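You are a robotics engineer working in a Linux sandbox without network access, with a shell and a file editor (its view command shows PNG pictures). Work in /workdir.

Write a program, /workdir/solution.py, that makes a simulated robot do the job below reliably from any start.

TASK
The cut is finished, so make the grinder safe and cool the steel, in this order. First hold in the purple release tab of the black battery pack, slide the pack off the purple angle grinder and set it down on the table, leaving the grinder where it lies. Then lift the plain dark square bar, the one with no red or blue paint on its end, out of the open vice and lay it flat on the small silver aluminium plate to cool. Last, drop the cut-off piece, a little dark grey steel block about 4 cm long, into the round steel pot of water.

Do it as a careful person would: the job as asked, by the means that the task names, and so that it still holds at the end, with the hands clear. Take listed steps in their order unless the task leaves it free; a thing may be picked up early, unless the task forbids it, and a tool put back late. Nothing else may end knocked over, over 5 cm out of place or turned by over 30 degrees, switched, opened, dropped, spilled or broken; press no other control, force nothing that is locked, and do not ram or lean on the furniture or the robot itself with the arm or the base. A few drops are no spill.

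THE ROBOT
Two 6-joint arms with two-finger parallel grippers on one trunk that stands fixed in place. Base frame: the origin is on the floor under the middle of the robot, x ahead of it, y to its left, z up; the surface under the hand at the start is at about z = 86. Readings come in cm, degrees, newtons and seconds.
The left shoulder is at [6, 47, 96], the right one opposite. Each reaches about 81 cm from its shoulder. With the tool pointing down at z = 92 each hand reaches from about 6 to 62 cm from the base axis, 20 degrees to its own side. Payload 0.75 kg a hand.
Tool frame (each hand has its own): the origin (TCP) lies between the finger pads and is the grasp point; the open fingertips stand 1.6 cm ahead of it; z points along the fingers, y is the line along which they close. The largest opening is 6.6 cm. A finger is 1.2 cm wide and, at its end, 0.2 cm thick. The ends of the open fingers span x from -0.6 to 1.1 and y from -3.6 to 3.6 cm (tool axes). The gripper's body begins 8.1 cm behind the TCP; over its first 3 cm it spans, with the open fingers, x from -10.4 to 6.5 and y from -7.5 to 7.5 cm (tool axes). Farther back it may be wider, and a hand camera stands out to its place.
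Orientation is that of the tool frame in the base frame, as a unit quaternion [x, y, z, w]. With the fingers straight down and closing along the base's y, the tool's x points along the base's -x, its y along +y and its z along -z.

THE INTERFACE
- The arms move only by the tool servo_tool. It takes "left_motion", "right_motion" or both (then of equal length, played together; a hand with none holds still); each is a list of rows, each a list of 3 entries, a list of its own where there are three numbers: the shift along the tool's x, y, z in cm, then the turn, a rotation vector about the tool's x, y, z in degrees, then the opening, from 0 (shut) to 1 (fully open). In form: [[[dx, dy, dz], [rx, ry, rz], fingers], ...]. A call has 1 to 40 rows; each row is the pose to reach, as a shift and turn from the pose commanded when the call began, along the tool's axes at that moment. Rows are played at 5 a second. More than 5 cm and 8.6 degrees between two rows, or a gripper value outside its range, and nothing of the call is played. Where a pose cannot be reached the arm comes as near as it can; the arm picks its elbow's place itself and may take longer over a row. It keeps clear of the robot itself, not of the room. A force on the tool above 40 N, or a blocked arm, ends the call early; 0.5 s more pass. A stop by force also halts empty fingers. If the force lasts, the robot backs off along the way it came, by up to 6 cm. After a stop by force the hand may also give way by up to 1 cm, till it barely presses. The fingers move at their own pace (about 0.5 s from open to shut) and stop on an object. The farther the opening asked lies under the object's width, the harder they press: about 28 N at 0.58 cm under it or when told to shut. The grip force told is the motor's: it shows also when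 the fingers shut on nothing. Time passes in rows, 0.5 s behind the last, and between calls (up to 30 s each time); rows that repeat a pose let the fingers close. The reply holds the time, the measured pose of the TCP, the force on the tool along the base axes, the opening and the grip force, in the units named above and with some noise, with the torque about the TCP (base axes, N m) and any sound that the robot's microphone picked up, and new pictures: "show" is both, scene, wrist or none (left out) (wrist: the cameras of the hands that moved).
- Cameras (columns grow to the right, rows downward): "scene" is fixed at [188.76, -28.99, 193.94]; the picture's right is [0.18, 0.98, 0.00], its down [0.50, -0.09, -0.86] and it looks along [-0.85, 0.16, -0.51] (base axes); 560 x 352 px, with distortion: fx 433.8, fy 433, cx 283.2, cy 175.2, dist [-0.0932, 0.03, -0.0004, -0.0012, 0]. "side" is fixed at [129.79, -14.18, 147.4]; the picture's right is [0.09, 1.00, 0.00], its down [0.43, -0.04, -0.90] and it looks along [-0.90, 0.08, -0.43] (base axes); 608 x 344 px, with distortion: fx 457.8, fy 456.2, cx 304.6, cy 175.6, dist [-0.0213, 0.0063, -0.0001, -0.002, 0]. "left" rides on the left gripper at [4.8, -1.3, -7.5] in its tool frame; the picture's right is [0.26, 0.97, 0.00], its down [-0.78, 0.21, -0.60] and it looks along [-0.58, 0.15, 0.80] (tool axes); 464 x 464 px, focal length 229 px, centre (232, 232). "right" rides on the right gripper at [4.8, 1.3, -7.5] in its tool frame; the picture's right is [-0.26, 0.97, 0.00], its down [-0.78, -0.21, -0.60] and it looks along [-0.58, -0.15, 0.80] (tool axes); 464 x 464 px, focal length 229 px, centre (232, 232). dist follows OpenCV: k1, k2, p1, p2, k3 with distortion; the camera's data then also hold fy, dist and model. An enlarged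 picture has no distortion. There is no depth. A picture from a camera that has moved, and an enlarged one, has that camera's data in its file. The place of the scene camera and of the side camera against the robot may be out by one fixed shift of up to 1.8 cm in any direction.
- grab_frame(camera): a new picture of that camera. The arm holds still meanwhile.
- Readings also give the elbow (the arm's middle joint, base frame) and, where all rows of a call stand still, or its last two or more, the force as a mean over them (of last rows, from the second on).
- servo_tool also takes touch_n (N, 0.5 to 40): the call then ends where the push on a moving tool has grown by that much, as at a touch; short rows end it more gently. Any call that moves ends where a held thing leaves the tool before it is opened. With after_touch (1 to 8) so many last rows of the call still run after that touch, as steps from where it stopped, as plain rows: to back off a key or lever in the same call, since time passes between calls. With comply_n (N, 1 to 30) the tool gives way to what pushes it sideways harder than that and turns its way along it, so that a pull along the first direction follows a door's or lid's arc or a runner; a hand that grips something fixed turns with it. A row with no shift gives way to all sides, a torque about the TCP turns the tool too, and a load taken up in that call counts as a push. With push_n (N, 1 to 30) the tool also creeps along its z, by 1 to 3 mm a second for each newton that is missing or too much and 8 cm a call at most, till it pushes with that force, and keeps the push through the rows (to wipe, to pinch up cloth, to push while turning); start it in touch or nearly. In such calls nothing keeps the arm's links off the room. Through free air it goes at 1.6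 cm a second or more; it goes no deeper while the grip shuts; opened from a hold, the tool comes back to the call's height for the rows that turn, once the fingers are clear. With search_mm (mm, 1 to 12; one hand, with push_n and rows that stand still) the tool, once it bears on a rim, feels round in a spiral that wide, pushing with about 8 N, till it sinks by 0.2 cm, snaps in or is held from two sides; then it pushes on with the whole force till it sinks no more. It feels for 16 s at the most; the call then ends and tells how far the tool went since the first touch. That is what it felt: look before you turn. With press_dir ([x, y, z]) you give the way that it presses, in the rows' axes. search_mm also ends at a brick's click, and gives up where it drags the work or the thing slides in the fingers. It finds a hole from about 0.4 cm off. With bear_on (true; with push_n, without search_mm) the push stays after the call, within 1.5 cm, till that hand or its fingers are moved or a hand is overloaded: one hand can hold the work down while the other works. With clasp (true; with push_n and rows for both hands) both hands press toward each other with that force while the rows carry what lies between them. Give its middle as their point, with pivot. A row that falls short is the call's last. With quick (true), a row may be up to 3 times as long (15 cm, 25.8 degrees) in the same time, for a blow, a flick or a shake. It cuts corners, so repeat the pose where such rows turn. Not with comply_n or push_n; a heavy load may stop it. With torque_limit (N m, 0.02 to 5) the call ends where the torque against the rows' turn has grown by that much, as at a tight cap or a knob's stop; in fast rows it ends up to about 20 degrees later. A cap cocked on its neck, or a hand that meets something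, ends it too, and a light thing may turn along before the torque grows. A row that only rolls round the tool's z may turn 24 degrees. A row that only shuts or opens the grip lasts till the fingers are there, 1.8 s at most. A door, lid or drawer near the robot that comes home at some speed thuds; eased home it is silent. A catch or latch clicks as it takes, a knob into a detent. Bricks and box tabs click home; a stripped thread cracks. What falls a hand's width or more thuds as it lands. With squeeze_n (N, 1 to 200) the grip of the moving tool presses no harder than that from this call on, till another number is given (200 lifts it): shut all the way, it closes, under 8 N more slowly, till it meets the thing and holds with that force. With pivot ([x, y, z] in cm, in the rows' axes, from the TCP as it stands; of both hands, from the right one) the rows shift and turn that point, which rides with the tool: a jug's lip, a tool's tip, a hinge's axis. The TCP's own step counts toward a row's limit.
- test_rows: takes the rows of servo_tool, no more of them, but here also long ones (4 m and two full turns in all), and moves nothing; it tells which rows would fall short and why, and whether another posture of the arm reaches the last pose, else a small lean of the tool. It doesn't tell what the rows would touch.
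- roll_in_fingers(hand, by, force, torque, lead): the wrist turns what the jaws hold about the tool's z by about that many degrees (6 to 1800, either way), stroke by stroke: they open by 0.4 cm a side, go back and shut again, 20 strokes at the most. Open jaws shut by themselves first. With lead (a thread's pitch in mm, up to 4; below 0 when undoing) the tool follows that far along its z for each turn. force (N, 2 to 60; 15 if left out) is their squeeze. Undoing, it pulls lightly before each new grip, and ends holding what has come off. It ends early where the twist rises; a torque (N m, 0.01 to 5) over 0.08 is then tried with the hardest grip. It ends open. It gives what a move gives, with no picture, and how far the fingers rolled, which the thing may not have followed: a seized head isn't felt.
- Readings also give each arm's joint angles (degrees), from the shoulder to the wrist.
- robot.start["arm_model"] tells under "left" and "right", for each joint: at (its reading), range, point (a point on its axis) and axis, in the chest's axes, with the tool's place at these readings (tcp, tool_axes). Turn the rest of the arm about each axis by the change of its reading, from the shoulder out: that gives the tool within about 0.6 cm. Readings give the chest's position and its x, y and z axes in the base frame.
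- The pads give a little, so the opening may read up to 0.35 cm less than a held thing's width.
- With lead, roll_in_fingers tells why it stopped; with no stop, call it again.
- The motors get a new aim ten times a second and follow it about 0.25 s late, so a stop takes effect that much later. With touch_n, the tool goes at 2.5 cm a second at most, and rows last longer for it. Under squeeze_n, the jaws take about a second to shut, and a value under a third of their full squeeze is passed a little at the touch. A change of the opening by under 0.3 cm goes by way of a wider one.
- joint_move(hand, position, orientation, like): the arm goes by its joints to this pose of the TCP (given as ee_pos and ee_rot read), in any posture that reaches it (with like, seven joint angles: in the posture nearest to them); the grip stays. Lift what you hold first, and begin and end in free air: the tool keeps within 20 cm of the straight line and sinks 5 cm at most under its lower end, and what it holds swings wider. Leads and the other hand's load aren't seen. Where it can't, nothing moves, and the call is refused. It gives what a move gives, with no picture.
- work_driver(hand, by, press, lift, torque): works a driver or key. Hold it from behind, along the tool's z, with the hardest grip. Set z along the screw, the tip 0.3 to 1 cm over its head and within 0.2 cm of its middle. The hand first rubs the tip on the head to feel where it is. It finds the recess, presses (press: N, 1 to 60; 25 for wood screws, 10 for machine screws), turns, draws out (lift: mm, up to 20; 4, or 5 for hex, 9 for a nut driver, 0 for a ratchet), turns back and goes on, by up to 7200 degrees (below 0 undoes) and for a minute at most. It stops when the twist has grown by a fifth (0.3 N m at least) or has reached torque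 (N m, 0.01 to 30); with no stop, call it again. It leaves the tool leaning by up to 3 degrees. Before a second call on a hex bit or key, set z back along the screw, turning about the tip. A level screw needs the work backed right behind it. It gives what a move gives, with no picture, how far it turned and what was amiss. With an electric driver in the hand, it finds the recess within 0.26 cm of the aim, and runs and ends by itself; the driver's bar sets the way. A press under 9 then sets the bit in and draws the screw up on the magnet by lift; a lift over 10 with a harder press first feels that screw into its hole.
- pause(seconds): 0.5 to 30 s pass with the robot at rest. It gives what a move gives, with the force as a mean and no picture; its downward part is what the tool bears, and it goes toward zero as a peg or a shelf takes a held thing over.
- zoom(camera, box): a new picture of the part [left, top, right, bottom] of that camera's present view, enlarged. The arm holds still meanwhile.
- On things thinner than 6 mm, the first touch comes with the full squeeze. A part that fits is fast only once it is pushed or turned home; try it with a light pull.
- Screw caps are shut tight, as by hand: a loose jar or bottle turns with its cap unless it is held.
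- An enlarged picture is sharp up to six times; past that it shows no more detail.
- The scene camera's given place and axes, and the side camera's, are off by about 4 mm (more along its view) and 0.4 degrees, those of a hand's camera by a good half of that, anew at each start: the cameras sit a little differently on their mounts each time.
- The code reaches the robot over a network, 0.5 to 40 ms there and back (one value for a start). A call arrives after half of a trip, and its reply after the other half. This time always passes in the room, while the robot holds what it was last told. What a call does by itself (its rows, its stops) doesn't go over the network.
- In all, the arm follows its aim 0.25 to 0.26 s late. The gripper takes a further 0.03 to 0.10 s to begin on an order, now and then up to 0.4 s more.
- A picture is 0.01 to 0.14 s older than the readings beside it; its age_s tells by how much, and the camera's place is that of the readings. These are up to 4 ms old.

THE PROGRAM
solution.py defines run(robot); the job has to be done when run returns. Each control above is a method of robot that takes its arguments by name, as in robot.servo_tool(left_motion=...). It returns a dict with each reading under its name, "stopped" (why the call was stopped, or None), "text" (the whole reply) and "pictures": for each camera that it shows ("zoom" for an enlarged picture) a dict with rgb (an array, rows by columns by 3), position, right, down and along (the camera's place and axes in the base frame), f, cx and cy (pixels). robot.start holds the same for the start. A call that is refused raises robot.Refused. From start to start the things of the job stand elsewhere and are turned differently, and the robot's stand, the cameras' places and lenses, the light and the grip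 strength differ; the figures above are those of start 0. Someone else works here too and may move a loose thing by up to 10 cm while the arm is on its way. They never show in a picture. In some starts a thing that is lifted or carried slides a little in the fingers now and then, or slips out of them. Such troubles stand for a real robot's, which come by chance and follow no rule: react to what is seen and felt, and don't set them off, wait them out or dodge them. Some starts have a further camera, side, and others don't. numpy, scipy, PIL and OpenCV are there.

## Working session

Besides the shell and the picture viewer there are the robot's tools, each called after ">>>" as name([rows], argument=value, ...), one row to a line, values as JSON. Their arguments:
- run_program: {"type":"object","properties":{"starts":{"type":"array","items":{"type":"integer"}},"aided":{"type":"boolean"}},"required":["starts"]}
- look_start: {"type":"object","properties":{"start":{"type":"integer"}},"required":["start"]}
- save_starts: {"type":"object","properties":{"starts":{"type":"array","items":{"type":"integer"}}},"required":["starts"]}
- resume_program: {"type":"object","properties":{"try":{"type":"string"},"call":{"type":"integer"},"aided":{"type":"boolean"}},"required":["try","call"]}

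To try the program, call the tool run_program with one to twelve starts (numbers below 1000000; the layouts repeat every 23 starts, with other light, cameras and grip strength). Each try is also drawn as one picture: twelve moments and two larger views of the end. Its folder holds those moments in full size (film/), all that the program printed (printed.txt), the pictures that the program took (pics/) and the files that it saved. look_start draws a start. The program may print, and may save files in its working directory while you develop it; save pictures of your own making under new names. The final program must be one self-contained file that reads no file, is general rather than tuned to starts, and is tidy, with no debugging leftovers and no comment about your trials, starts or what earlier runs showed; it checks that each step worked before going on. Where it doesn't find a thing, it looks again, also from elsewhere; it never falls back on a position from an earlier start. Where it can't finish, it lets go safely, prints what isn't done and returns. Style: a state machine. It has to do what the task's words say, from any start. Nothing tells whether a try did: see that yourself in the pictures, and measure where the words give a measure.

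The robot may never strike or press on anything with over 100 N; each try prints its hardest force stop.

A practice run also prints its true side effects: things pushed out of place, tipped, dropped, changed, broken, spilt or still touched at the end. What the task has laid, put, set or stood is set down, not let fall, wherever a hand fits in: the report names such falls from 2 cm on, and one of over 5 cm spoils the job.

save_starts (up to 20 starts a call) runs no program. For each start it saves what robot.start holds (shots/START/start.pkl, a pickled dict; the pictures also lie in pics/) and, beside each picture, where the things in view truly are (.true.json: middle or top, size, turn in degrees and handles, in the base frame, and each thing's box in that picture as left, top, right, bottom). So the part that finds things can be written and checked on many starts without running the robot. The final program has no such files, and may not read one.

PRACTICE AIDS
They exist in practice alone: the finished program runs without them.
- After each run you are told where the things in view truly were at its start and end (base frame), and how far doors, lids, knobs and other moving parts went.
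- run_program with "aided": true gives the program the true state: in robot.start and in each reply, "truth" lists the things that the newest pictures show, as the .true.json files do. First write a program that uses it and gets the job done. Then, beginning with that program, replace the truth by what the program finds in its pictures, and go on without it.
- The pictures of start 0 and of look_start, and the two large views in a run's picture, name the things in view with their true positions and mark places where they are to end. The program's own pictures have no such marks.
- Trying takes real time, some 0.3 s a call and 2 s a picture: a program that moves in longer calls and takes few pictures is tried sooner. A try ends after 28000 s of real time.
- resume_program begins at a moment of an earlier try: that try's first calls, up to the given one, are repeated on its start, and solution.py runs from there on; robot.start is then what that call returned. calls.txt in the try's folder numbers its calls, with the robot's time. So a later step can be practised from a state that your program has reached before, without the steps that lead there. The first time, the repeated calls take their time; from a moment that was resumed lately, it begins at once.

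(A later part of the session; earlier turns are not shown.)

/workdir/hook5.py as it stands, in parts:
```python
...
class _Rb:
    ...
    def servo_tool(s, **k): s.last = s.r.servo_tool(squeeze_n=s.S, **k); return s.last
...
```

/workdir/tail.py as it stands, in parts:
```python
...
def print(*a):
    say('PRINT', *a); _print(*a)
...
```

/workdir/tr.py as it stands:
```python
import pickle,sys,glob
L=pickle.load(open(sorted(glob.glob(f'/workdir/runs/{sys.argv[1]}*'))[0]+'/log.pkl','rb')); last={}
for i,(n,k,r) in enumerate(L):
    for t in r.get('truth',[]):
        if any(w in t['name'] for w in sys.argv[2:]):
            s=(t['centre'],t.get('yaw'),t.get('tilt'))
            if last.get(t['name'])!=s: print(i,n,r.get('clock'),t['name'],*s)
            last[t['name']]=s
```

>>> run_program(starts=[223,224,225,226,227,228,229,230,231,232])

```text
start 223: the program ran to its end; ended at 245 s after 125 calls; force stops 0; side effects: none; picture: runs/059_start223/film.png
truly, at the start (base frame, cm): angle grinder middle [52.4, -19.7, 90.8], turned 0.0 degrees; square steel bar middle [47.6, 7.5, 95.1], turned 90.0 degrees; aluminium coupon middle [45.1, 37.1, 86.2], turned -103.0 degrees; steel sample middle [29.2, 22.2, 86.6], turned -120.0 degrees; quench pot middle [33.0, 5.0, 92.5], turned 90.0 degrees; vice jaw middle [54.0, 5.0, 92.5], slid to 3.0 (shut 0.0, open 3.2); battery pack middle [38.3, -15.5, 92.1], turned 0.0 degrees
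truly, at the end (base frame, cm): angle grinder middle [52.6, -19.6, 90.8], turned 0.0 degrees; square steel bar middle [44.7, 37.6, 87.0], turned 48.0 degrees; aluminium coupon middle [44.6, 37.5, 86.2], turned -101.0 degrees; steel sample middle [33.0, 5.4, 87.0], turned -153.0 degrees; quench pot middle [33.0, 5.0, 92.5], turned 90.0 degrees; battery release tab middle [33.8, -28.0, 95.3], turned to -0.0 degrees (shut 0.0, open 14.0); battery pack middle [36.6, -27.9, 91.2], turned 1.0 degrees; ear defenders middle [40.0, 75.0, 90.1], turned 90.0 degrees
truly, parts that move: vice jaw slides from 0 (shut) to 32 (open) mm: 30 at the start, 30 to 30 on the way, 30 at the end; battery release tab turns from 0 (shut) to 14 (open) degrees: -0 at the start, -0 to 14 on the way, -0 at the end; grinder switch slides from 0 (shut) to 12 (open) mm: 0 at the start, 0 to 0 on the way, 0 at the end; cut-off disc turns from 0 (shut) to 360 (open) degrees: 0 at the start, 0 to 0 on the way, -0 at the end; vice screw handle turns from 0 (shut) to 2880 (open) degrees: 2700 at the start, 2700 to 2700 on the way, 2700 at the end

start 224: the program ran to its end; ended at 247 s after 124 calls; force stops 0; side effects: none; picture: runs/059_start224/film.png
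truly, at the start (base frame, cm): angle grinder middle [52.4, -34.7, 90.8], turned 0.0 degrees; square steel bar middle [47.6, -7.5, 95.1], turned 90.0 degrees; aluminium coupon middle [43.4, 26.2, 86.2], turned -173.0 degrees; steel sample middle [35.3, 11.2, 86.6], turned 116.0 degrees; quench pot middle [33.0, -10.0, 92.5], turned 90.0 degrees; battery release tab middle [35.5, -30.5, 96.2], turned to -0.0 degrees (shut 0.0, open 14.0); battery pack middle [38.3, -30.5, 92.1], turned 0.0 degrees; ear defenders middle [40.0, 60.0, 90.1], turned 90.0 degrees; vice jaw middle [54.0, -10.0, 92.5], slid to 3.0 (shut 0.0, open 3.2); grinder switch middle [54.6, -33.9, 89.6], slid to 0.0 (shut 0.0, open 1.2)
truly, at the end (base frame, cm): angle grinder middle [52.8, -34.6, 90.8], turned 0.0 degrees; square steel bar middle [43.8, 25.9, 87.0], turned -174.0 degrees; aluminium coupon middle [43.7, 26.2, 86.2], turned -174.0 degrees; steel sample middle [34.0, -11.2, 87.0], turned 122.0 degrees; quench pot middle [33.0, -10.0, 92.5], turned 90.0 degrees; battery release tab middle [36.7, -41.6, 95.3], turned to -0.0 degrees (shut 0.0, open 14.0); battery pack middle [39.5, -41.6, 91.2], turned 0.0 degrees; ear defenders middle [40.0, 60.0, 90.1], turned 90.0 degrees; grinder switch middle [55.1, -33.9, 89.6], slid to 0.0 (shut 0.0, open 1.2)
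truly, parts that move: battery release tab turns from 0 (shut) to 14 (open) degrees: -0 at the start, -0 to 14 on the way, -0 at the end; vice jaw slides from 0 (shut) to 32 (open) mm: 30 at the start, 30 to 30 on the way, 30 at the end; grinder switch slides from 0 (shut) to 12 (open) mm: 0 at the start, 0 to 0 on the way, 0 at the end; cut-off disc turns from 0 (shut) to 360 (open) degrees: 0 at the start, 0 to 0 on the way, -0 at the end; vice screw handle turns from 0 (shut) to 2880 (open) degrees: 2700 at the start, 2700 to 2700 on the way, 2700 at the end

start 225: the program ran to its end; ended at 261 s after 135 calls; force stops 0; side effects: none; picture: runs/059_start225/film.png
truly, at the start (base frame, cm): angle grinder middle [52.4, -34.7, 90.8], turned 0.0 degrees; square steel bar middle [47.6, -7.5, 95.1], turned 90.0 degrees; aluminium coupon middle [49.4, 27.5, 86.2], turned -165.0 degrees; steel sample middle [34.0, 12.5, 86.6], turned -51.0 degrees; quench pot middle [33.0, -10.0, 92.5], turned 90.0 degrees; battery release tab middle [35.5, -30.5, 96.2], turned to -0.0 degrees (shut 0.0, open 14.0); battery pack middle [38.3, -30.5, 92.1], turned 0.0 degrees; ear defenders middle [40.0, 60.0, 90.1], turned 90.0 degrees; vice jaw middle [54.0, -10.0, 92.5], slid to 3.0 (shut 0.0, open 3.2)
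truly, at the end (base frame, cm): angle grinder middle [52.9, -34.6, 90.8], turned 0.0 degrees; square steel bar middle [49.8, 27.7, 87.0], turned 178.0 degrees; aluminium coupon middle [49.6, 27.9, 86.2], turned -167.0 degrees; steel sample middle [34.8, -12.9, 87.0], turned -66.0 degrees; quench pot middle [33.0, -10.0, 92.5], turned 90.0 degrees; battery release tab middle [35.5, -43.5, 95.3], turned to -0.0 degrees (shut 0.0, open 14.0); battery pack middle [38.3, -43.5, 91.2], turned 0.0 degrees; ear defenders middle [40.0, 60.0, 90.1], turned 90.0 degrees; grinder switch middle [55.2, -33.8, 89.6], slid to 0.0 (shut 0.0, open 1.2)
truly, parts that move: battery release tab turns from 0 (shut) to 14 (open) degrees: -0 at the start, -0 to 14 on the way, -0 at the end; vice jaw slides from 0 (shut) to 32 (open) mm: 30 at the start, 30 to 30 on the way, 30 at the end; grinder switch slides from 0 (shut) to 12 (open) mm: 0 at the start, 0 to 0 on the way, 0 at the end; cut-off disc turns from 0 (shut) to 360 (open) degrees: 0 at the start, 0 to 0 on the way, 0 at the end; vice screw handle turns from 0 (shut) to 2880 (open) degrees: 2700 at the start, 2700 to 2700 on the way, 2700 at the end

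start 226: the program ran to its end; ended at 294 s after 156 calls; force stops 0; side effects: none; picture: runs/059_start226/film.png
truly, at the start (base frame, cm): angle grinder middle [57.4, -29.7, 90.8], turned 0.0 degrees; square steel bar middle [52.6, -2.5, 95.1], turned 90.0 degrees; aluminium coupon middle [59.6, 20.8, 86.2], turned 173.0 degrees; steel sample middle [49.1, 9.5, 86.6], turned -138.0 degrees; quench pot middle [38.0, -5.0, 92.5], turned 90.0 degrees; battery release tab middle [40.5, -25.5, 96.2], turned to -0.0 degrees (shut 0.0, open 14.0); battery pack middle [43.3, -25.5, 92.1], turned 0.0 degrees; ear defenders middle [45.0, 65.0, 90.1], turned 90.0 degrees; vice jaw middle [59.0, -5.0, 92.5], slid to 3.0 (shut 0.0, open 3.2)
truly, at the end (base frame, cm): angle grinder middle [58.3, -29.7, 90.8], turned 0.0 degrees; square steel bar middle [59.8, 21.1, 87.0], turned 173.0 degrees; aluminium coupon middle [59.8, 21.5, 86.2], turned 171.0 degrees; steel sample middle [40.2, -9.0, 87.0], turned -160.0 degrees; quench pot middle [38.0, -5.0, 92.5], turned 90.0 degrees; battery pack middle [41.0, -37.2, 91.2], turned 1.0 degrees; ear defenders middle [45.0, 65.0, 90.1], turned 90.0 degrees
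truly, parts that move: battery release tab turns from 0 (shut) to 14 (open) degrees: -0 at the start, -0 to 14 on the way, -0 at the end; vice jaw slides from 0 (shut) to 32 (open) mm: 30 at the start, 30 to 30 on the way, 30 at the end; cut-off disc turns from 0 (shut) to 360 (open) degrees: 0 at the start, 0 to 0 on the way, -0 at the end; vice screw handle turns from 0 (shut) to 2880 (open) degrees: 2700 at the start, 2700 to 2700 on the way, 2700 at the end; grinder switch slides from 0 (shut) to 12 (open) mm: 0 at the start, 0 to 0 on the way, 0 at the end
free_pack: the pack does not come free
The piece was let go inside the pot, but does not show under the water

start 227: the program ran to its end; ended at 249 s after 122 calls; force stops 0; side effects: none; picture: runs/059_start227/film.png
truly, at the start (base frame, cm): angle grinder middle [52.4, -19.7, 90.8], turned 0.0 degrees; square steel bar middle [47.6, 7.5, 95.1], turned 90.0 degrees; aluminium coupon middle [43.6, 31.0, 86.2], turned 127.0 degrees; steel sample middle [35.4, 15.7, 86.6], turned -70.0 degrees; quench pot middle [33.0, 5.0, 92.5], turned 90.0 degrees; vice jaw middle [54.0, 5.0, 92.5], slid to 3.0 (shut 0.0, open 3.2); battery pack middle [38.3, -15.5, 92.1], turned 0.0 degrees
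truly, at the end (base frame, cm): angle grinder middle [52.8, -19.6, 90.8], turned 0.0 degrees; square steel bar middle [44.0, 30.9, 87.0], turned 128.0 degrees; aluminium coupon middle [44.0, 30.8, 86.2], turned 127.0 degrees; steel sample middle [34.2, 5.9, 87.0], turned -153.0 degrees; quench pot middle [33.0, 5.0, 92.5], turned 90.0 degrees; battery release tab middle [33.3, -27.0, 95.3], turned to -0.0 degrees (shut 0.0, open 14.0); battery pack middle [36.1, -27.0, 91.2], turned 0.0 degrees; ear defenders middle [40.0, 75.0, 90.1], turned 90.0 degrees
truly, parts that move: vice jaw slides from 0 (shut) to 32 (open) mm: 30 at the start, 30 to 30 on the way, 30 at the end; battery release tab turns from 0 (shut) to 14 (open) degrees: -0 at the start, -0 to 14 on the way, -0 at the end; cut-off disc turns from 0 (shut) to 360 (open) degrees: 0 at the start, 0 to 0 on the way, 0 at the end; vice screw handle turns from 0 (shut) to 2880 (open) degrees: 2700 at the start, 2700 to 2700 on the way, 2700 at the end; grinder switch slides from 0 (shut) to 12 (open) mm: 0 at the start, 0 to 0 on the way, 0 at the end

start 228: the program ran to its end; ended at 311 s after 157 calls; force stops 0; side effects: none; picture: runs/059_start228/film.png
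truly, at the start (base frame, cm): angle grinder middle [52.4, -34.7, 90.8], turned 0.0 degrees; square steel bar middle [47.6, -7.5, 95.1], turned 90.0 degrees; aluminium coupon middle [55.7, 25.1, 86.2], turned -6.0 degrees; steel sample middle [33.0, 0.0, 86.6], turned 162.0 degrees; quench pot middle [33.0, -10.0, 92.5], turned 90.0 degrees; battery release tab middle [35.5, -30.5, 96.2], turned to -0.0 degrees (shut 0.0, open 14.0); battery pack middle [38.3, -30.5, 92.1], turned 0.0 degrees; ear defenders middle [40.0, 60.0, 90.1], turned 90.0 degrees; vice jaw middle [54.0, -10.0, 92.5], slid to 3.0 (shut 0.0, open 3.2); cut-off disc middle [65.4, -30.5, 94.3], turned to 0.0 degrees (shut 0.0, open 360.0)
truly, at the end (base frame, cm): angle grinder middle [53.2, -34.5, 90.8], turned -1.0 degrees; square steel bar middle [56.4, 25.1, 87.0], turned -175.0 degrees; aluminium coupon middle [55.7, 25.6, 86.2], turned -9.0 degrees; quench pot middle [33.0, -10.0, 92.5], turned 90.0 degrees; battery release tab middle [33.1, -41.9, 95.3], turned to -0.0 degrees (shut 0.0, open 14.0); battery pack middle [35.9, -41.9, 91.2], turned 0.0 degrees; ear defenders middle [40.0, 60.0, 90.1], turned 90.0 degrees
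truly, parts that move: battery release tab turns from 0 (shut) to 14 (open) degrees: -0 at the start, -0 to 14 on the way, -0 at the end; vice jaw slides from 0 (shut) to 32 (open) mm: 30 at the start, 30 to 30 on the way, 30 at the end; cut-off disc turns from 0 (shut) to 360 (open) degrees: 0 at the start, 0 to 0 on the way, -0 at the end; grinder switch slides from 0 (shut) to 12 (open) mm: 0 at the start, 0 to 0 on the way, 0 at the end; vice screw handle turns from 0 (shut) to 2880 (open) degrees: 2700 at the start, 2700 to 2700 on the way, 2700 at the end
slide_pack: stopped in row 8 (right hand): the held thing left the tool; the commanded pose is now the measured one

start 229: the program ran to its end; ended at 245 s after 129 calls; force stops 0; side effects: none; picture: runs/059_start229/film.png
truly, at the start (base frame, cm): angle grinder middle [52.4, -24.7, 90.8], turned 0.0 degrees; square steel bar middle [47.6, 2.5, 95.1], turned 90.0 degrees; aluminium coupon middle [60.1, 31.0, 86.2], turned 118.0 degrees; steel sample middle [32.6, 18.2, 86.6], turned -165.0 degrees; quench pot middle [33.0, 0.0, 92.5], turned 90.0 degrees; battery pack middle [38.3, -20.5, 92.1], turned 0.0 degrees; vice jaw middle [54.0, 0.0, 92.5], slid to 3.0 (shut 0.0, open 3.2); grinder switch middle [54.6, -23.9, 89.6], slid to 0.0 (shut 0.0, open 1.2)
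truly, at the end (base frame, cm): angle grinder middle [53.1, -24.6, 90.8], turned 0.0 degrees; square steel bar middle [60.4, 31.1, 87.0], turned 118.0 degrees; aluminium coupon middle [60.8, 31.2, 86.2], turned 115.0 degrees; steel sample middle [32.7, 0.1, 87.0], turned 148.0 degrees; quench pot middle [33.0, 0.0, 92.5], turned 90.0 degrees; battery release tab middle [33.5, -31.6, 95.3], turned to -0.0 degrees (shut 0.0, open 14.0); battery pack middle [36.3, -31.5, 91.2], turned 1.0 degrees; ear defenders middle [40.0, 70.0, 90.1], turned 90.0 degrees
truly, parts that move: vice jaw slides from 0 (shut) to 32 (open) mm: 30 at the start, 30 to 30 on the way, 30 at the end; grinder switch slides from 0 (shut) to 12 (open) mm: 0 at the start, 0 to 0 on the way, 0 at the end; battery release tab turns from 0 (shut) to 14 (open) degrees: -0 at the start, -0 to 14 on the way, -0 at the end; cut-off disc turns from 0 (shut) to 360 (open) degrees: 0 at the start, 0 to 0 on the way, 0 at the end; vice screw handle turns from 0 (shut) to 2880 (open) degrees: 2700 at the start, 2700 to 2700 on the way, 2700 at the end
grip_piece: the load has left the fingers

start 230: the program ran to its end; ended at 263 s after 126 calls; force stops 0; side effects: none; picture: runs/059_start230/film.png
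truly, at the start (base frame, cm): angle grinder middle [52.4, -34.7, 90.8], turned 0.0 degrees; square steel bar middle [47.6, -7.5, 95.1], turned 90.0 degrees; aluminium coupon middle [39.6, 24.0, 86.2], turned 44.0 degrees; steel sample middle [34.1, 8.0, 86.6], turned -49.0 degrees; quench pot middle [33.0, -10.0, 92.5], turned 90.0 degrees; battery release tab middle [35.5, -30.5, 96.2], turned to -0.0 degrees (shut 0.0, open 14.0); battery pack middle [38.3, -30.5, 92.1], turned 0.0 degrees; ear defenders middle [40.0, 60.0, 90.1], turned 90.0 degrees; vice jaw middle [54.0, -10.0, 92.5], slid to 3.0 (shut 0.0, open 3.2)
truly, at the end (base frame, cm): angle grinder middle [53.0, -34.6, 90.8], turned 0.0 degrees; square steel bar middle [39.1, 24.1, 87.0], turned 45.0 degrees; aluminium coupon middle [39.1, 24.3, 86.2], turned 46.0 degrees; steel sample middle [32.6, -9.2, 87.0], turned -58.0 degrees; quench pot middle [33.0, -10.0, 92.5], turned 90.0 degrees; battery release tab middle [36.1, -42.8, 95.3], turned to -0.0 degrees (shut 0.0, open 14.0); battery pack middle [38.8, -42.8, 91.2], turned 0.0 degrees; ear defenders middle [40.0, 60.0, 90.1], turned 90.0 degrees
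truly, parts that move: battery release tab turns from 0 (shut) to 14 (open) degrees: -0 at the start, -0 to 14 on the way, -0 at the end; vice jaw slides from 0 (shut) to 32 (open) mm: 30 at the start, 30 to 30 on the way, 30 at the end; grinder switch slides from 0 (shut) to 12 (open) mm: 0 at the start, 0 to 0 on the way, 0 at the end; cut-off disc turns from 0 (shut) to 360 (open) degrees: 0 at the start, 0 to 0 on the way, -0 at the end; vice screw handle turns from 0 (shut) to 2880 (open) degrees: 2700 at the start, 2700 to 2700 on the way, 2700 at the end
grip_piece: the piece is no longer there

start 231: the program ran to its end; ended at 291 s after 138 calls; force stops 0; side effects: none; picture: runs/059_start231/film.png
truly, at the start (base frame, cm): angle grinder middle [52.4, -34.7, 90.8], turned 0.0 degrees; square steel bar middle [47.6, -7.5, 95.1], turned 90.0 degrees; aluminium coupon middle [53.0, 28.3, 86.2], turned -53.0 degrees; steel sample middle [30.8, 10.0, 86.6], turned 132.0 degrees; quench pot middle [33.0, -10.0, 92.5], turned 90.0 degrees; battery release tab middle [35.5, -30.5, 96.2], turned to -0.0 degrees (shut 0.0, open 14.0); battery pack middle [38.3, -30.5, 92.1], turned 0.0 degrees; ear defenders middle [40.0, 60.0, 90.1], turned 90.0 degrees; vice jaw middle [54.0, -10.0, 92.5], slid to 3.0 (shut 0.0, open 3.2); cut-off disc middle [65.4, -30.5, 94.3], turned to 0.0 degrees (shut 0.0, open 360.0)
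truly, at the end (base frame, cm): angle grinder middle [53.9, -34.7, 90.8], turned 0.0 degrees; square steel bar middle [53.0, 28.1, 87.0], turned 129.0 degrees; aluminium coupon middle [52.8, 27.9, 86.2], turned -51.0 degrees; steel sample middle [33.6, -11.6, 87.0], turned 115.0 degrees; quench pot middle [33.0, -10.0, 92.5], turned 90.0 degrees; battery pack middle [30.1, -30.9, 88.8], turned 6.0 degrees; ear defenders middle [40.0, 60.0, 90.1], turned 90.0 degrees; grinder switch middle [56.1, -33.9, 89.6], slid to 0.0 (shut 0.0, open 1.2)
truly, parts that move: battery release tab turns from 0 (shut) to 14 (open) degrees: -0 at the start, -0 to 14 on the way, -0 at the end; vice jaw slides from 0 (shut) to 32 (open) mm: 30 at the start, 30 to 30 on the way, 30 at the end; cut-off disc turns from 0 (shut) to 360 (open) degrees: 0 at the start, 0 to 0 on the way, -0 at the end; vice screw handle turns from 0 (shut) to 2880 (open) degrees: 2700 at the start, 2700 to 2700 on the way, 2700 at the end; grinder switch slides from 0 (shut) to 12 (open) mm: 0 at the start, 0 to 0 on the way, 0 at the end
free_pack: the pack does not come free
slide_pack: stopped in row 7 (right hand): the held thing left the tool; the commanded pose is now the measured one

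start 232: the program ran to its end; ended at 326 s after 164 calls; force stops 0; side effects: none; picture: runs/059_start232/film.png
truly, at the start (base frame, cm): angle grinder middle [52.4, -29.7, 90.8], turned 0.0 degrees; square steel bar middle [47.6, -2.5, 95.1], turned 90.0 degrees; aluminium coupon middle [42.8, 28.5, 86.2], turned -66.0 degrees; steel sample middle [39.0, 14.8, 86.6], turned 155.0 degrees; quench pot middle [33.0, -5.0, 92.5], turned 90.0 degrees; battery release tab middle [35.5, -25.5, 96.2], turned to -0.0 degrees (shut 0.0, open 14.0); battery pack middle [38.3, -25.5, 92.1], turned 0.0 degrees; ear defenders middle [40.0, 65.0, 90.1], turned 90.0 degrees; vice jaw middle [54.0, -5.0, 92.5], slid to 3.0 (shut 0.0, open 3.2)
truly, at the end (base frame, cm): angle grinder middle [53.0, -29.7, 90.8], turned 0.0 degrees; square steel bar middle [43.2, 28.4, 87.0], turned 115.0 degrees; aluminium coupon middle [42.8, 28.5, 86.2], turned -66.0 degrees; steel sample middle [34.0, -5.9, 87.0], turned 148.0 degrees; quench pot middle [33.0, -5.0, 92.5], turned 90.0 degrees; battery release tab middle [36.2, -37.2, 95.3], turned to -0.0 degrees (shut 0.0, open 14.0); battery pack middle [38.9, -37.1, 91.2], turned 1.0 degrees; ear defenders middle [40.0, 65.0, 90.1], turned 90.0 degrees
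truly, parts that move: battery release tab turns from 0 (shut) to 14 (open) degrees: -0 at the start, -0 to 14 on the way, -0 at the end; vice jaw slides from 0 (shut) to 32 (open) mm: 30 at the start, 30 to 30 on the way, 30 at the end; grinder switch slides from 0 (shut) to 12 (open) mm: 0 at the start, 0 to 0 on the way, 0 at the end; cut-off disc turns from 0 (shut) to 360 (open) degrees: 0 at the start, 0 to 0 on the way, 0 at the end; vice screw handle turns from 0 (shut) to 2880 (open) degrees: 2700 at the start, 2700 to 2700 on the way, 2700 at the end
slide_pack: the pack still hangs on the grinder
grip_piece: the piece is no longer there
```

View /workdir/runs/059_start228/film.png

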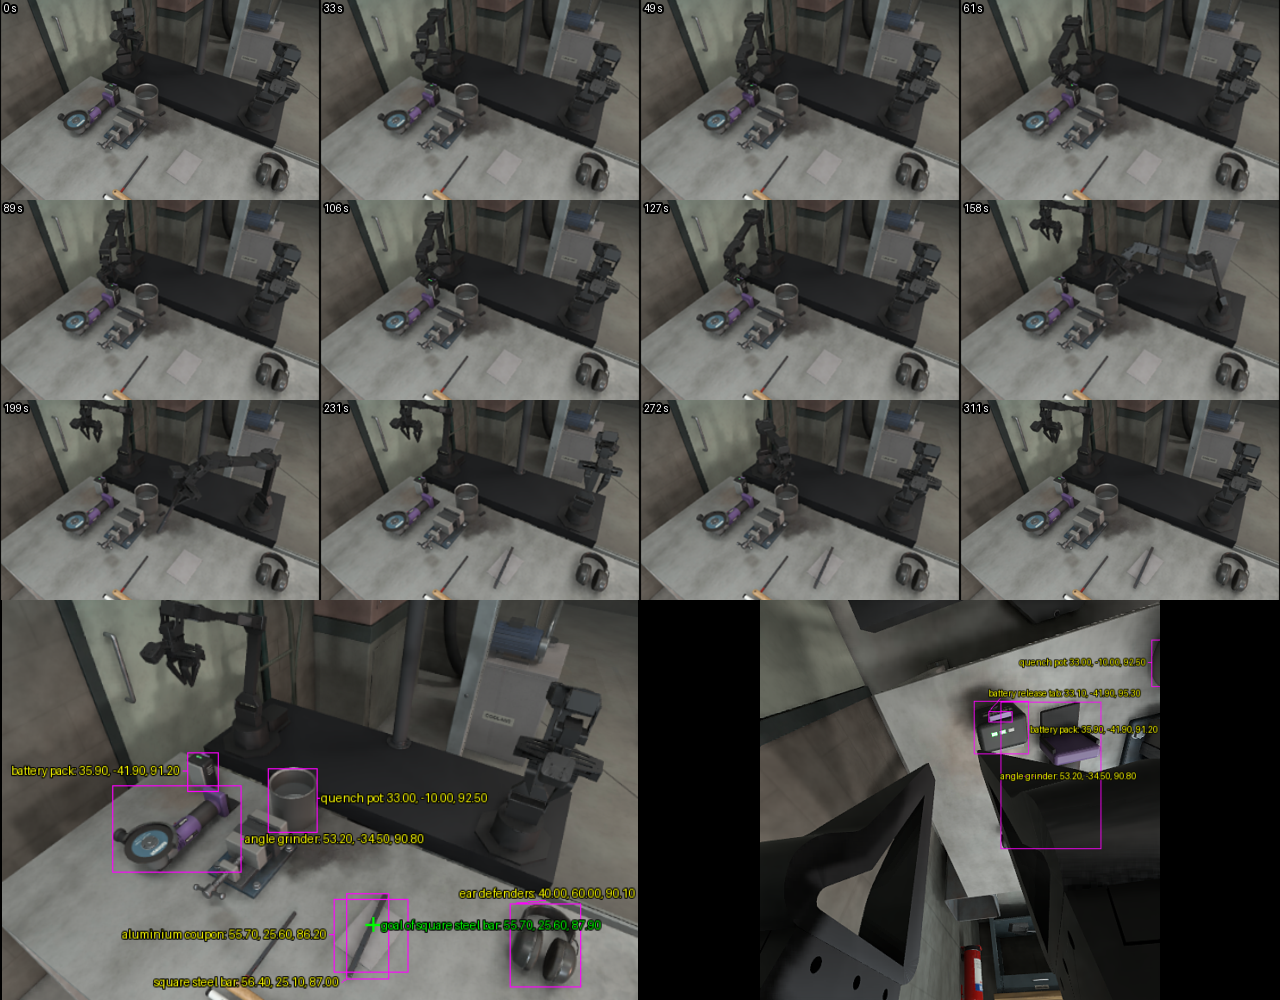

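View /workdir/runs/059_start231/film.png

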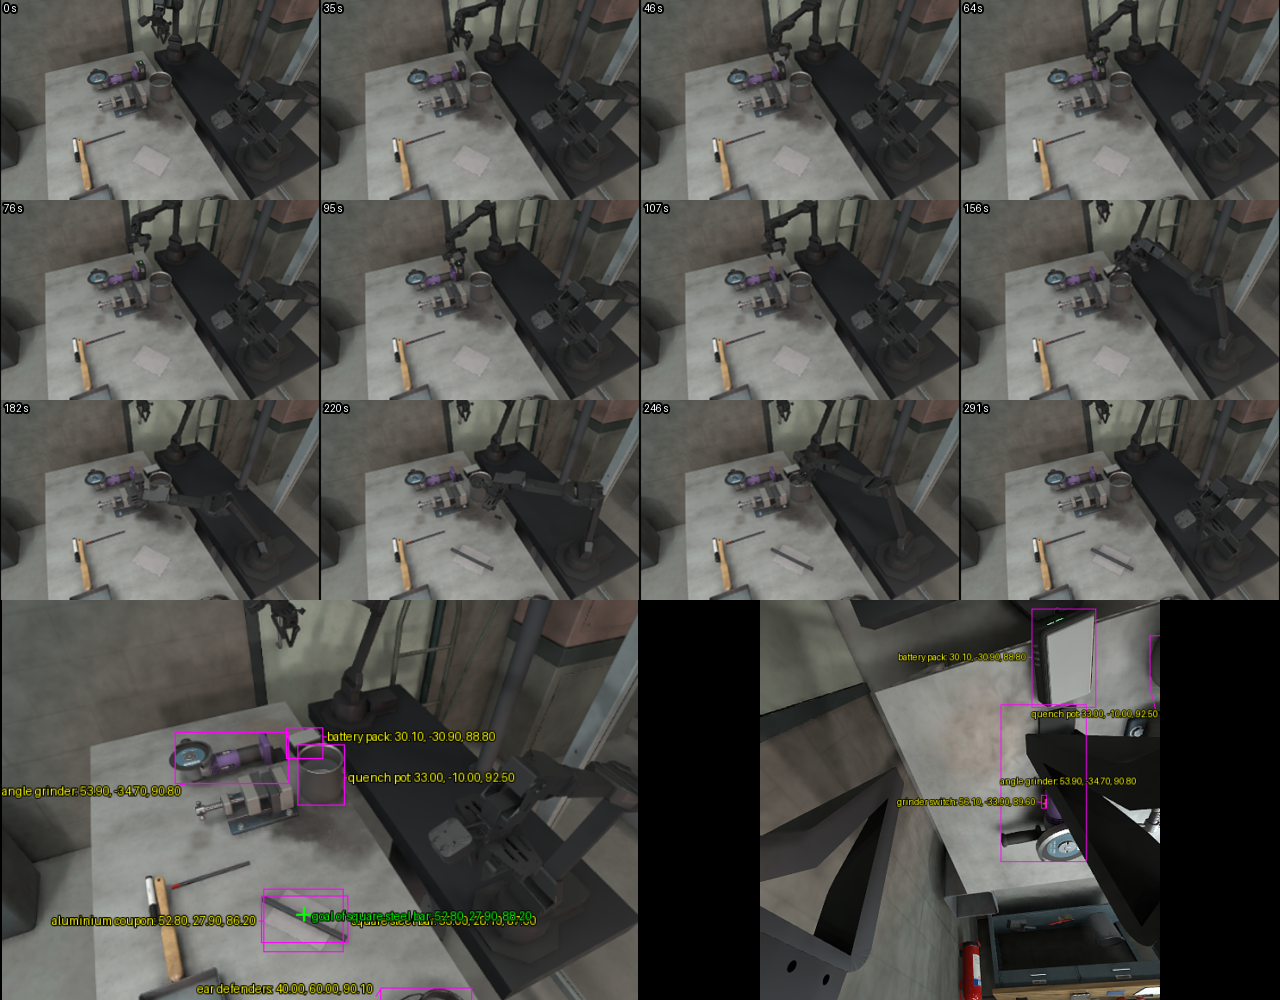

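```bash
cd /workdir && cp solution.py final_059.py; sed -n 14,45p runs/059_start228/calls.txt | tr '\n' ';'; echo; sed -n 30,66p runs/059_start231/calls.txt | tr '\n' ';'; echo;  sed -n 14,45p runs/059_start232/calls.txt | tr '\n' ';'; ls runs/059_start228/pics | grep png | tail -8; python tr.py 038_start2 "battery pack" | head -20;  python tr.py 041_start100 "battery pack" | head -20
```

```text
14 33.2 s grab_frame;15 38.0 s servo_tool;16 38.0 s grab_frame;17 40.4 s servo_tool;18 40.5 s grab_frame;19 42.1 s servo_tool;20 43.2 s servo_tool;21 44.3 s servo_tool;22 46.2 s servo_tool;23 49.4 s servo_tool;24 50.7 s servo_tool;25 52.6 s servo_tool;26 53.9 s servo_tool;27 55.4 s servo_tool;28 56.9 s servo_tool;29 58.5 s servo_tool;30 61.3 s servo_tool;31 63.0 s servo_tool;32 65.3 s servo_tool;33 71.6 s servo_tool;34 72.9 s servo_tool;35 72.9 s zoom;36 73.1 s zoom;37 73.4 s grab_frame;38 83.5 s servo_tool;39 84.8 s servo_tool;40 84.8 s grab_frame;41 87.3 s servo_tool;42 87.3 s grab_frame;43 88.9 s servo_tool;44 90.0 s servo_tool;45 91.2 s servo_tool;
30 64.4 s servo_tool;31 66.3 s servo_tool;32 68.7 s servo_tool;33 70.4 s servo_tool;34 72.8 s servo_tool;35 72.8 s zoom;36 73.1 s zoom;37 76.1 s servo_tool;38 76.1 s grab_frame;39 78.6 s servo_tool;40 78.7 s grab_frame;41 80.3 s servo_tool;42 81.5 s servo_tool;43 82.6 s servo_tool;44 83.7 s servo_tool;45 85.7 s servo_tool;46 89.0 s servo_tool;47 90.4 s servo_tool;48 92.3 s servo_tool;49 93.8 s servo_tool;50 95.4 s servo_tool;51 96.9 s servo_tool;52 99.1 s servo_tool;53 101.6 s servo_tool;54 101.6 s zoom;55 101.9 s zoom;56 102.2 s grab_frame;57 105.3 s servo_tool;58 107.0 s servo_tool;59 109.0 s servo_tool;60 109.0 s zoom;61 109.2 s zoom;62 109.6 s grab_frame;63 130.1 s zoom;64 130.4 s zoom;65 131.2 s zoom;66 131.4 s zoom;
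14 35.0 s zoom;15 35.2 s grab_frame;16 38.8 s servo_tool;17 38.8 s grab_frame;18 41.3 s servo_tool;19 41.3 s grab_frame;20 42.9 s servo_tool;21 44.1 s servo_tool;22 45.2 s servo_tool;23 47.1 s servo_tool;24 50.1 s servo_tool;25 51.2 s servo_tool;26 53.1 s servo_tool;27 54.5 s servo_tool;28 56.0 s servo_tool;29 57.5 s servo_tool;30 59.7 s servo_tool;31 62.0 s servo_tool;32 62.1 s zoom;33 62.3 s zoom;34 62.5 s grab_frame;35 64.9 s servo_tool;36 66.0 s servo_tool;37 67.2 s servo_tool;38 68.3 s servo_tool;39 69.4 s servo_tool;40 70.6 s servo_tool;41 73.3 s servo_tool;42 75.7 s servo_tool;43 75.7 s zoom;44 75.9 s zoom;45 78.5 s servo_tool;169_zoom.png
170_right.png
175_zoom.png
176_zoom.png
177_right.png
182_zoom.png
183_zoom.png
184_right.png
0 start 0.0 battery pack [38.3, -25.5, 92.1] 0.0 0
27 servo_tool 78.8 battery pack [38.4, -25.4, 92.1] 0.0 0
28 servo_tool 80.4 battery pack [38.7, -25.3, 92.1] 0.0 0
29 servo_tool 82.0 battery pack [38.8, -25.3, 92.2] 0.0 2
30 servo_tool 84.9 battery pack [38.4, -25.8, 92.9] 1.0 1
32 zoom None battery pack [38.4, -25.9, 92.9] 1.0 1
34 servo_tool 92.0 battery pack [35.7, -25.4, 92.1] 0.0 0
50 servo_tool 145.0 battery pack [35.9, -25.3, 92.1] -1.0 0
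51 servo_tool 146.5 battery pack [36.2, -25.2, 92.1] -1.0 0
52 servo_tool 148.1 battery pack [36.2, -25.2, 92.2] -1.0 3
53 servo_tool 151.0 battery pack [35.7, -25.6, 94.0] -1.0 0
55 zoom None battery pack [35.7, -25.7, 94.0] -1.0 0
57 servo_tool 156.8 battery pack [35.6, -25.4, 101.1] -1.0 1
58 servo_tool 158.6 battery pack [36.6, -28.8, 101.2] -1.0 1
59 servo_tool 161.3 battery pack [28.3, -27.7, 88.8] -180.0 97
0 start 0.0 battery pack [38.3, -20.5, 92.1] 0.0 0
26 servo_tool 69.0 battery pack [38.6, -20.4, 92.1] 0.0 0
27 servo_tool 70.8 battery pack [38.8, -20.2, 92.2] 0.0 0
28 servo_tool 73.0 battery pack [38.7, -20.2, 92.2] 0.0 3
29 servo_tool 76.5 battery pack [38.5, -20.5, 94.3] 0.0 2
31 zoom None battery pack [38.4, -20.5, 94.3] 0.0 2
33 servo_tool 89.4 battery pack [38.5, -20.9, 101.8] -1.0 2
34 servo_tool 93.1 battery pack [36.2, -32.5, 101.8] -1.0 3
35 servo_tool 95.7 battery pack [31.3, -32.6, 91.2] 10.0 0
```

```bash
cd /workdir && cat > solution.py <<'E'
import numpy as np
from scipy.spatial.transform import Rotation
def run(robot):
    r = robot.start
    def show(r):
        t = {t['name']: t for t in r.get('truth', [])}; p = t.get('battery pack', {}); g = t.get('angle grinder', {})
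        print(r['clock'], r['right_ee_pos'], r['right_contact_force'], r['right_wrist_torque'][1], r['right_gripper_width'], r['right_grip_force'], p.get('centre'), p.get('tilt'), g.get('centre'), r.get('heard', ''), (r['stopped'] or '')[:50])
    show(r)
    for k in range(9):
        R = Rotation.from_quat(r['right_ee_rot']).as_matrix()
        d = (R.T @ [0, 0, 0.9]).tolist()
        r = robot.servo_tool(right_motion=[[d, [0, 0, 0], 0]] * 2, show='wrist'); show(r)
E
python - <<'E'
import cv2,numpy as np
a=cv2.imread('/workdir/runs/059_start228/pics/177_right.png'); b=cv2.imread('/workdir/runs/059_start228/pics/184_right.png'); c=cv2.imread('/workdir/runs/059_start228/pics/170_right.png')
cv2.imwrite('/workdir/v/p228.png',(255*(np.hstack([c,a,b])/255.)**.7).astype('u1'))
E
```

```text
(no output)
```

>>> resume_program(try="059_start228", call=29, aided=true)

```text
start 228: the program ran to its end; ended at 68 s after 9 calls; force stops 0; side effects: none; picture: runs/060_start228/film.png
truly, at the start (base frame, cm): angle grinder middle [52.4, -34.7, 90.8], turned 0.0 degrees; square steel bar middle [47.6, -7.5, 95.1], turned 90.0 degrees; aluminium coupon middle [55.7, 25.1, 86.2], turned -6.0 degrees; steel sample middle [33.0, 0.0, 86.6], turned 162.0 degrees; quench pot middle [33.0, -10.0, 92.5], turned 90.0 degrees; battery release tab middle [35.5, -30.5, 96.2], turned to -0.0 degrees (shut 0.0, open 14.0); battery pack middle [38.3, -30.5, 92.1], turned 0.0 degrees; ear defenders middle [40.0, 60.0, 90.1], turned 90.0 degrees; vice jaw middle [54.0, -10.0, 92.5], slid to 3.0 (shut 0.0, open 3.2); cut-off disc middle [65.4, -30.5, 94.3], turned to 0.0 degrees (shut 0.0, open 360.0)
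truly, at the end (base frame, cm): angle grinder middle [52.0, -34.7, 90.8], turned -1.0 degrees; square steel bar middle [47.6, -7.5, 95.1], turned 90.0 degrees; aluminium coupon middle [55.7, 25.1, 86.2], turned -6.0 degrees; steel sample middle [33.0, 0.0, 86.6], turned 162.0 degrees; quench pot middle [33.0, -10.0, 92.5], turned 90.0 degrees; battery release tab middle [35.2, -30.3, 96.2], turned to -0.0 degrees (shut 0.0, open 14.0); battery pack middle [37.9, -30.3, 92.1], turned 0.0 degrees; grinder switch middle [54.2, -34.0, 89.6], slid to 0.0 (shut 0.0, open 1.2); cut-off disc middle [65.1, -30.7, 94.3], turned to -0.0 degrees (shut 0.0, open 360.0); vice jaw middle [54.0, -10.0, 92.5], slid to 3.0 (shut 0.0, open 3.2); ear defenders middle [40.0, 60.0, 90.1], turned 90.0 degrees; vice screw handle middle [65.0, -10.0, 91.6], turned to 2700.0 degrees (shut 0.0, open 2880.0)
truly, parts that move: battery release tab turns from 0 (shut) to 14 (open) degrees: -0 at the start, -0 to 14 on the way, -0 at the end; vice jaw slides from 0 (shut) to 32 (open) mm: 30 at the start, 30 to 30 on the way, 30 at the end; cut-off disc turns from 0 (shut) to 360 (open) degrees: 0 at the start, 0 to 0 on the way, -0 at the end; vice screw handle turns from 0 (shut) to 2880 (open) degrees: 2700 at the start, 2700 to 2700 on the way, 2700 at the end; grinder switch slides from 0 (shut) to 12 (open) mm: 0 at the start, 0 to 0 on the way, 0 at the end
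58.4 [39.74, -30.22, 96.94] [-15.9, -2.7, 4.7] -1.28 5.67 19.9 [39.4, -30.2, 92.2] 2 [53.4, -34.5, 90.8]  
59.3 [39.74, -30.2, 96.99] [-17.7, -5.3, -7.0] -0.96 5.74 20.1 [39.5, -30.2, 92.1] 1 [53.4, -34.5, 90.8]  
60.3 [39.7, -30.45, 97.38] [-18.2, -6.1, -14.1] -0.72 5.69 19.7 [39.4, -30.4, 92.3] 0 [53.5, -34.6, 90.9]  
62.2 [40.32, -30.59, 99.01] [-3.8, -1.1, -2.5] -0.29 0.0 15.5 [37.9, -30.3, 92.1] 0 [52.0, -34.7, 90.8]  stopped in row 2 (right hand): the held thing left
63.1 [40.23, -30.67, 99.58] [-7.9, -2.8, -7.0] -0.34 0.0 15.8 [37.9, -30.3, 92.1] 0 [52.0, -34.7, 90.8]  
64.0 [40.24, -30.67, 100.3] [-7.4, -3.5, -8.4] -0.34 0.0 15.5 [37.9, -30.3, 92.1] 0 [52.0, -34.7, 90.8]  
65.0 [40.23, -30.65, 101.03] [-5.1, -1.3, -8.0] -0.36 0.0 15.8 [37.9, -30.3, 92.1] 0 [52.0, -34.7, 90.8]  
65.9 [40.27, -30.68, 101.78] [-4.3, -1.1, -8.0] -0.39 0.0 15.6 [37.9, -30.3, 92.1] 0 [52.0, -34.7, 90.8]  
66.8 [40.25, -30.71, 102.5] [-3.1, -0.1, -8.9] -0.38 0.0 16.1 [37.9, -30.3, 92.1] 0 [52.0, -34.7, 90.8]  
67.7 [40.32, -30.65, 103.55] [-3.6, -2.3, -7.8] -0.37 0.0 15.6 [37.9, -30.3, 92.1] 0 [52.0, -34.7, 90.8]
```

>>> resume_program(try="059_start231", call=53, aided=true)

```text
start 231: the program ran to its end; ended at 111 s after 9 calls; force stops 0; side effects: none; picture: runs/061_start231/film.png
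truly, at the start (base frame, cm): angle grinder middle [52.4, -34.7, 90.8], turned 0.0 degrees; square steel bar middle [47.6, -7.5, 95.1], turned 90.0 degrees; aluminium coupon middle [53.0, 28.3, 86.2], turned -53.0 degrees; steel sample middle [30.8, 10.0, 86.6], turned 132.0 degrees; quench pot middle [33.0, -10.0, 92.5], turned 90.0 degrees; battery release tab middle [35.5, -30.5, 96.2], turned to -0.0 degrees (shut 0.0, open 14.0); battery pack middle [38.3, -30.5, 92.1], turned 0.0 degrees; ear defenders middle [40.0, 60.0, 90.1], turned 90.0 degrees; vice jaw middle [54.0, -10.0, 92.5], slid to 3.0 (shut 0.0, open 3.2); cut-off disc middle [65.4, -30.5, 94.3], turned to 0.0 degrees (shut 0.0, open 360.0)
truly, at the end (base frame, cm): angle grinder middle [53.9, -34.8, 90.8], turned 1.0 degrees; square steel bar middle [47.6, -7.5, 95.1], turned 90.0 degrees; aluminium coupon middle [53.0, 28.3, 86.2], turned -53.0 degrees; steel sample middle [30.8, 10.0, 86.6], turned 132.0 degrees; quench pot middle [33.0, -10.0, 92.5], turned 90.0 degrees; battery pack middle [29.6, -31.1, 88.7], turned -9.0 degrees; grinder switch middle [56.1, -34.0, 89.6], slid to 0.0 (shut 0.0, open 1.2); vice jaw middle [54.0, -10.0, 92.5], slid to 3.0 (shut 0.0, open 3.2); cut-off disc middle [66.9, -30.4, 94.3], turned to -0.0 degrees (shut 0.0, open 360.0); ear defenders middle [40.0, 60.0, 90.1], turned 90.0 degrees; vice screw handle middle [65.0, -10.0, 91.6], turned to 2700.0 degrees (shut 0.0, open 2880.0)
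truly, parts that move: battery release tab turns from 0 (shut) to 14 (open) degrees: -0 at the start, -0 to 14 on the way, 14 at the end; vice jaw slides from 0 (shut) to 32 (open) mm: 30 at the start, 30 to 30 on the way, 30 at the end; cut-off disc turns from 0 (shut) to 360 (open) degrees: 0 at the start, 0 to 0 on the way, -0 at the end; vice screw handle turns from 0 (shut) to 2880 (open) degrees: 2700 at the start, 2700 to 2700 on the way, 2700 at the end; grinder switch slides from 0 (shut) to 12 (open) mm: 0 at the start, 0 to 0 on the way, 0 at the end
101.4 [39.83, -31.06, 99.17] [13.0, 6.5, -6.1] 0.19 5.39 32.3 [39.5, -30.8, 94.8] 3 [53.9, -34.7, 90.8]  
103.5 [39.72, -31.18, 100.59] [-0.5, 0.0, -1.0] -0.17 0.0 25.5 [29.6, -31.1, 88.7] 88 [53.9, -34.8, 90.8] click stopped in row 2 (right hand): the held thing left
104.5 [39.66, -31.21, 101.07] [-6.8, -2.4, -7.6] -0.33 0.0 26.1 [29.6, -31.1, 88.7] 88 [53.9, -34.8, 90.8]  
105.4 [39.67, -31.16, 101.81] [-4.4, -1.9, -8.5] -0.31 0.0 26.0 [29.6, -31.1, 88.7] 88 [53.9, -34.8, 90.8]  
106.3 [39.64, -31.17, 102.54] [-3.9, -0.6, -8.2] -0.37 0.0 26.2 [29.6, -31.1, 88.7] 88 [53.9, -34.8, 90.8]  
107.3 [39.69, -31.21, 103.37] [-2.0, -2.0, -7.3] -0.33 0.0 26.4 [29.6, -31.1, 88.7] 88 [53.9, -34.8, 90.8]  
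108.2 [39.72, -31.18, 104.34] [-2.4, -0.8, -7.7] -0.37 0.0 25.9 [29.6, -31.1, 88.7] 88 [53.9, -34.8, 90.8]  
109.2 [39.76, -31.15, 105.31] [-4.0, -2.8, -7.8] -0.37 0.0 26.2 [29.6, -31.1, 88.7] 88 [53.9, -34.8, 90.8]  
110.1 [39.72, -31.17, 106.21] [-2.4, -1.6, -8.7] -0.33 0.0 25.8 [29.6, -31.1, 88.7] 88 [53.9, -34.8, 90.8]  
111.0 [39.69, -31.22, 107.02] [-2.0, -1.3, -8.4] -0.36 0.0 25.8 [29.6, -31.1, 88.7] 88 [53.9, -34.8, 90.8]
```

View /workdir/v/p228.png

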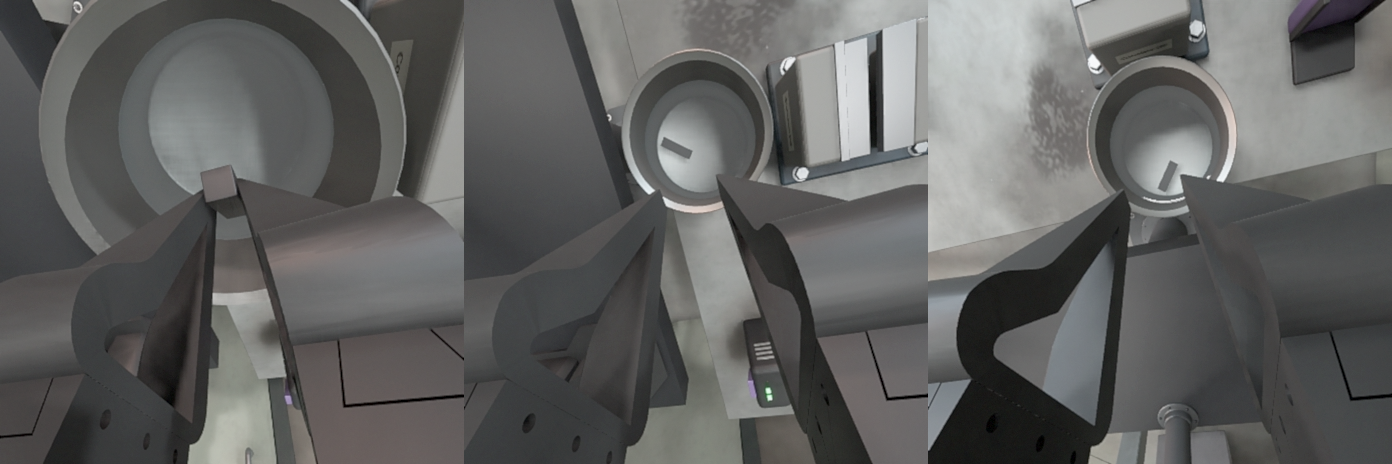

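```bash
cd /workdir && cat > solution.py <<'E'
def run(robot):
    r = robot.start
    t = {t['name']: t for t in r.get('truth', [])}; p = t.get('battery pack', {}); g = t.get('angle grinder', {})
    print(r['clock'], r['right_ee_pos'], r['right_contact_force'], r['right_wrist_torque'][1], r['right_gripper_width'], r['right_grip_force'], p.get('centre'), p.get('tilt'), g.get('centre'), g.get('tilt'), r.get('heard', ''), (r['stopped'] or '')[:50])
E
```

```text
(no output)
```

>>> resume_program(try="059_start232", call=30, aided=true)

```text
start 232: the program ran to its end; ended at 60 s after 0 calls; force stops 0; side effects: battery a is still touched; battery a release is still touched; picture: runs/062_start232/film.png
truly, at the start (base frame, cm): angle grinder middle [52.4, -29.7, 90.8], turned 0.0 degrees; square steel bar middle [47.6, -2.5, 95.1], turned 90.0 degrees; aluminium coupon middle [42.8, 28.5, 86.2], turned -66.0 degrees; steel sample middle [39.0, 14.8, 86.6], turned 155.0 degrees; quench pot middle [33.0, -5.0, 92.5], turned 90.0 degrees; battery release tab middle [35.5, -25.5, 96.2], turned to -0.0 degrees (shut 0.0, open 14.0); battery pack middle [38.3, -25.5, 92.1], turned 0.0 degrees; ear defenders middle [40.0, 65.0, 90.1], turned 90.0 degrees; vice jaw middle [54.0, -5.0, 92.5], slid to 3.0 (shut 0.0, open 3.2)
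truly, at the end (base frame, cm): angle grinder middle [52.8, -29.6, 90.8], turned 0.0 degrees; square steel bar middle [47.6, -2.5, 95.1], turned 90.0 degrees; aluminium coupon middle [42.8, 28.5, 86.2], turned -66.0 degrees; steel sample middle [39.0, 14.8, 86.6], turned 155.0 degrees; quench pot middle [33.0, -5.0, 92.5], turned 90.0 degrees; battery release tab middle [36.6, -25.2, 97.5], turned to 14.0 degrees (shut 0.0, open 14.0); battery pack middle [38.8, -25.2, 93.3], turned 0.0 degrees; vice jaw middle [54.0, -5.0, 92.5], slid to 3.0 (shut 0.0, open 3.2); cut-off disc middle [65.9, -25.5, 94.3], turned to 0.0 degrees (shut 0.0, open 360.0); vice screw handle middle [65.0, -5.0, 91.6], turned to 2700.0 degrees (shut 0.0, open 2880.0); ear defenders middle [40.0, 65.0, 90.1], turned 90.0 degrees
truly, parts that move: battery release tab turns from 0 (shut) to 14 (open) degrees: -0 at the start, -0 to 14 on the way, 14 at the end; vice jaw slides from 0 (shut) to 32 (open) mm: 30 at the start, 30 to 30 on the way, 30 at the end; cut-off disc turns from 0 (shut) to 360 (open) degrees: 0 at the start, 0 to 0 on the way, 0 at the end; vice screw handle turns from 0 (shut) to 2880 (open) degrees: 2700 at the start, 2700 to 2700 on the way, 2700 at the end
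59.6 [39.3, -25.19, 97.84] [-0.4, -0.2, -14.5] -0.44 5.48 33.3 [38.8, -25.2, 93.3] 5 [52.8, -29.6, 90.8] 0
```

>>> resume_program(try="059_start232", call=31, aided=true)

```text
start 232: the program ran to its end; ended at 62 s after 0 calls; force stops 0; side effects: battery a is still touched; battery a release is still touched; picture: runs/063_start232/film.png
truly, at the start (base frame, cm): angle grinder middle [52.4, -29.7, 90.8], turned 0.0 degrees; square steel bar middle [47.6, -2.5, 95.1], turned 90.0 degrees; aluminium coupon middle [42.8, 28.5, 86.2], turned -66.0 degrees; steel sample middle [39.0, 14.8, 86.6], turned 155.0 degrees; quench pot middle [33.0, -5.0, 92.5], turned 90.0 degrees; battery release tab middle [35.5, -25.5, 96.2], turned to -0.0 degrees (shut 0.0, open 14.0); battery pack middle [38.3, -25.5, 92.1], turned 0.0 degrees; ear defenders middle [40.0, 65.0, 90.1], turned 90.0 degrees; vice jaw middle [54.0, -5.0, 92.5], slid to 3.0 (shut 0.0, open 3.2)
truly, at the end (base frame, cm): angle grinder middle [52.9, -29.6, 90.8], turned 0.0 degrees; square steel bar middle [47.6, -2.5, 95.1], turned 90.0 degrees; aluminium coupon middle [42.8, 28.5, 86.2], turned -66.0 degrees; steel sample middle [39.0, 14.8, 86.6], turned 155.0 degrees; quench pot middle [33.0, -5.0, 92.5], turned 90.0 degrees; battery release tab middle [36.2, -25.6, 98.6], turned to 14.0 degrees (shut 0.0, open 14.0); battery pack middle [38.7, -25.6, 94.6], turned 0.0 degrees; vice jaw middle [54.0, -5.0, 92.5], slid to 3.0 (shut 0.0, open 3.2); cut-off disc middle [65.9, -25.5, 94.3], turned to 0.0 degrees (shut 0.0, open 360.0); vice screw handle middle [65.0, -5.0, 91.6], turned to 2700.0 degrees (shut 0.0, open 2880.0); ear defenders middle [40.0,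 65.0, 90.1], turned 90.0 degrees
truly, parts that move: battery release tab turns from 0 (shut) to 14 (open) degrees: -0 at the start, -0 to 14 on the way, 14 at the end; vice jaw slides from 0 (shut) to 32 (open) mm: 30 at the start, 30 to 30 on the way, 30 at the end; cut-off disc turns from 0 (shut) to 360 (open) degrees: 0 at the start, 0 to 0 on the way, 0 at the end; vice screw handle turns from 0 (shut) to 2880 (open) degrees: 2700 at the start, 2700 to 2700 on the way, 2700 at the end
62.0 [38.84, -25.56, 99.09] [19.8, 12.0, -3.3] 0.4 5.47 33.3 [38.7, -25.6, 94.6] 0 [52.9, -29.6, 90.8] 0
```

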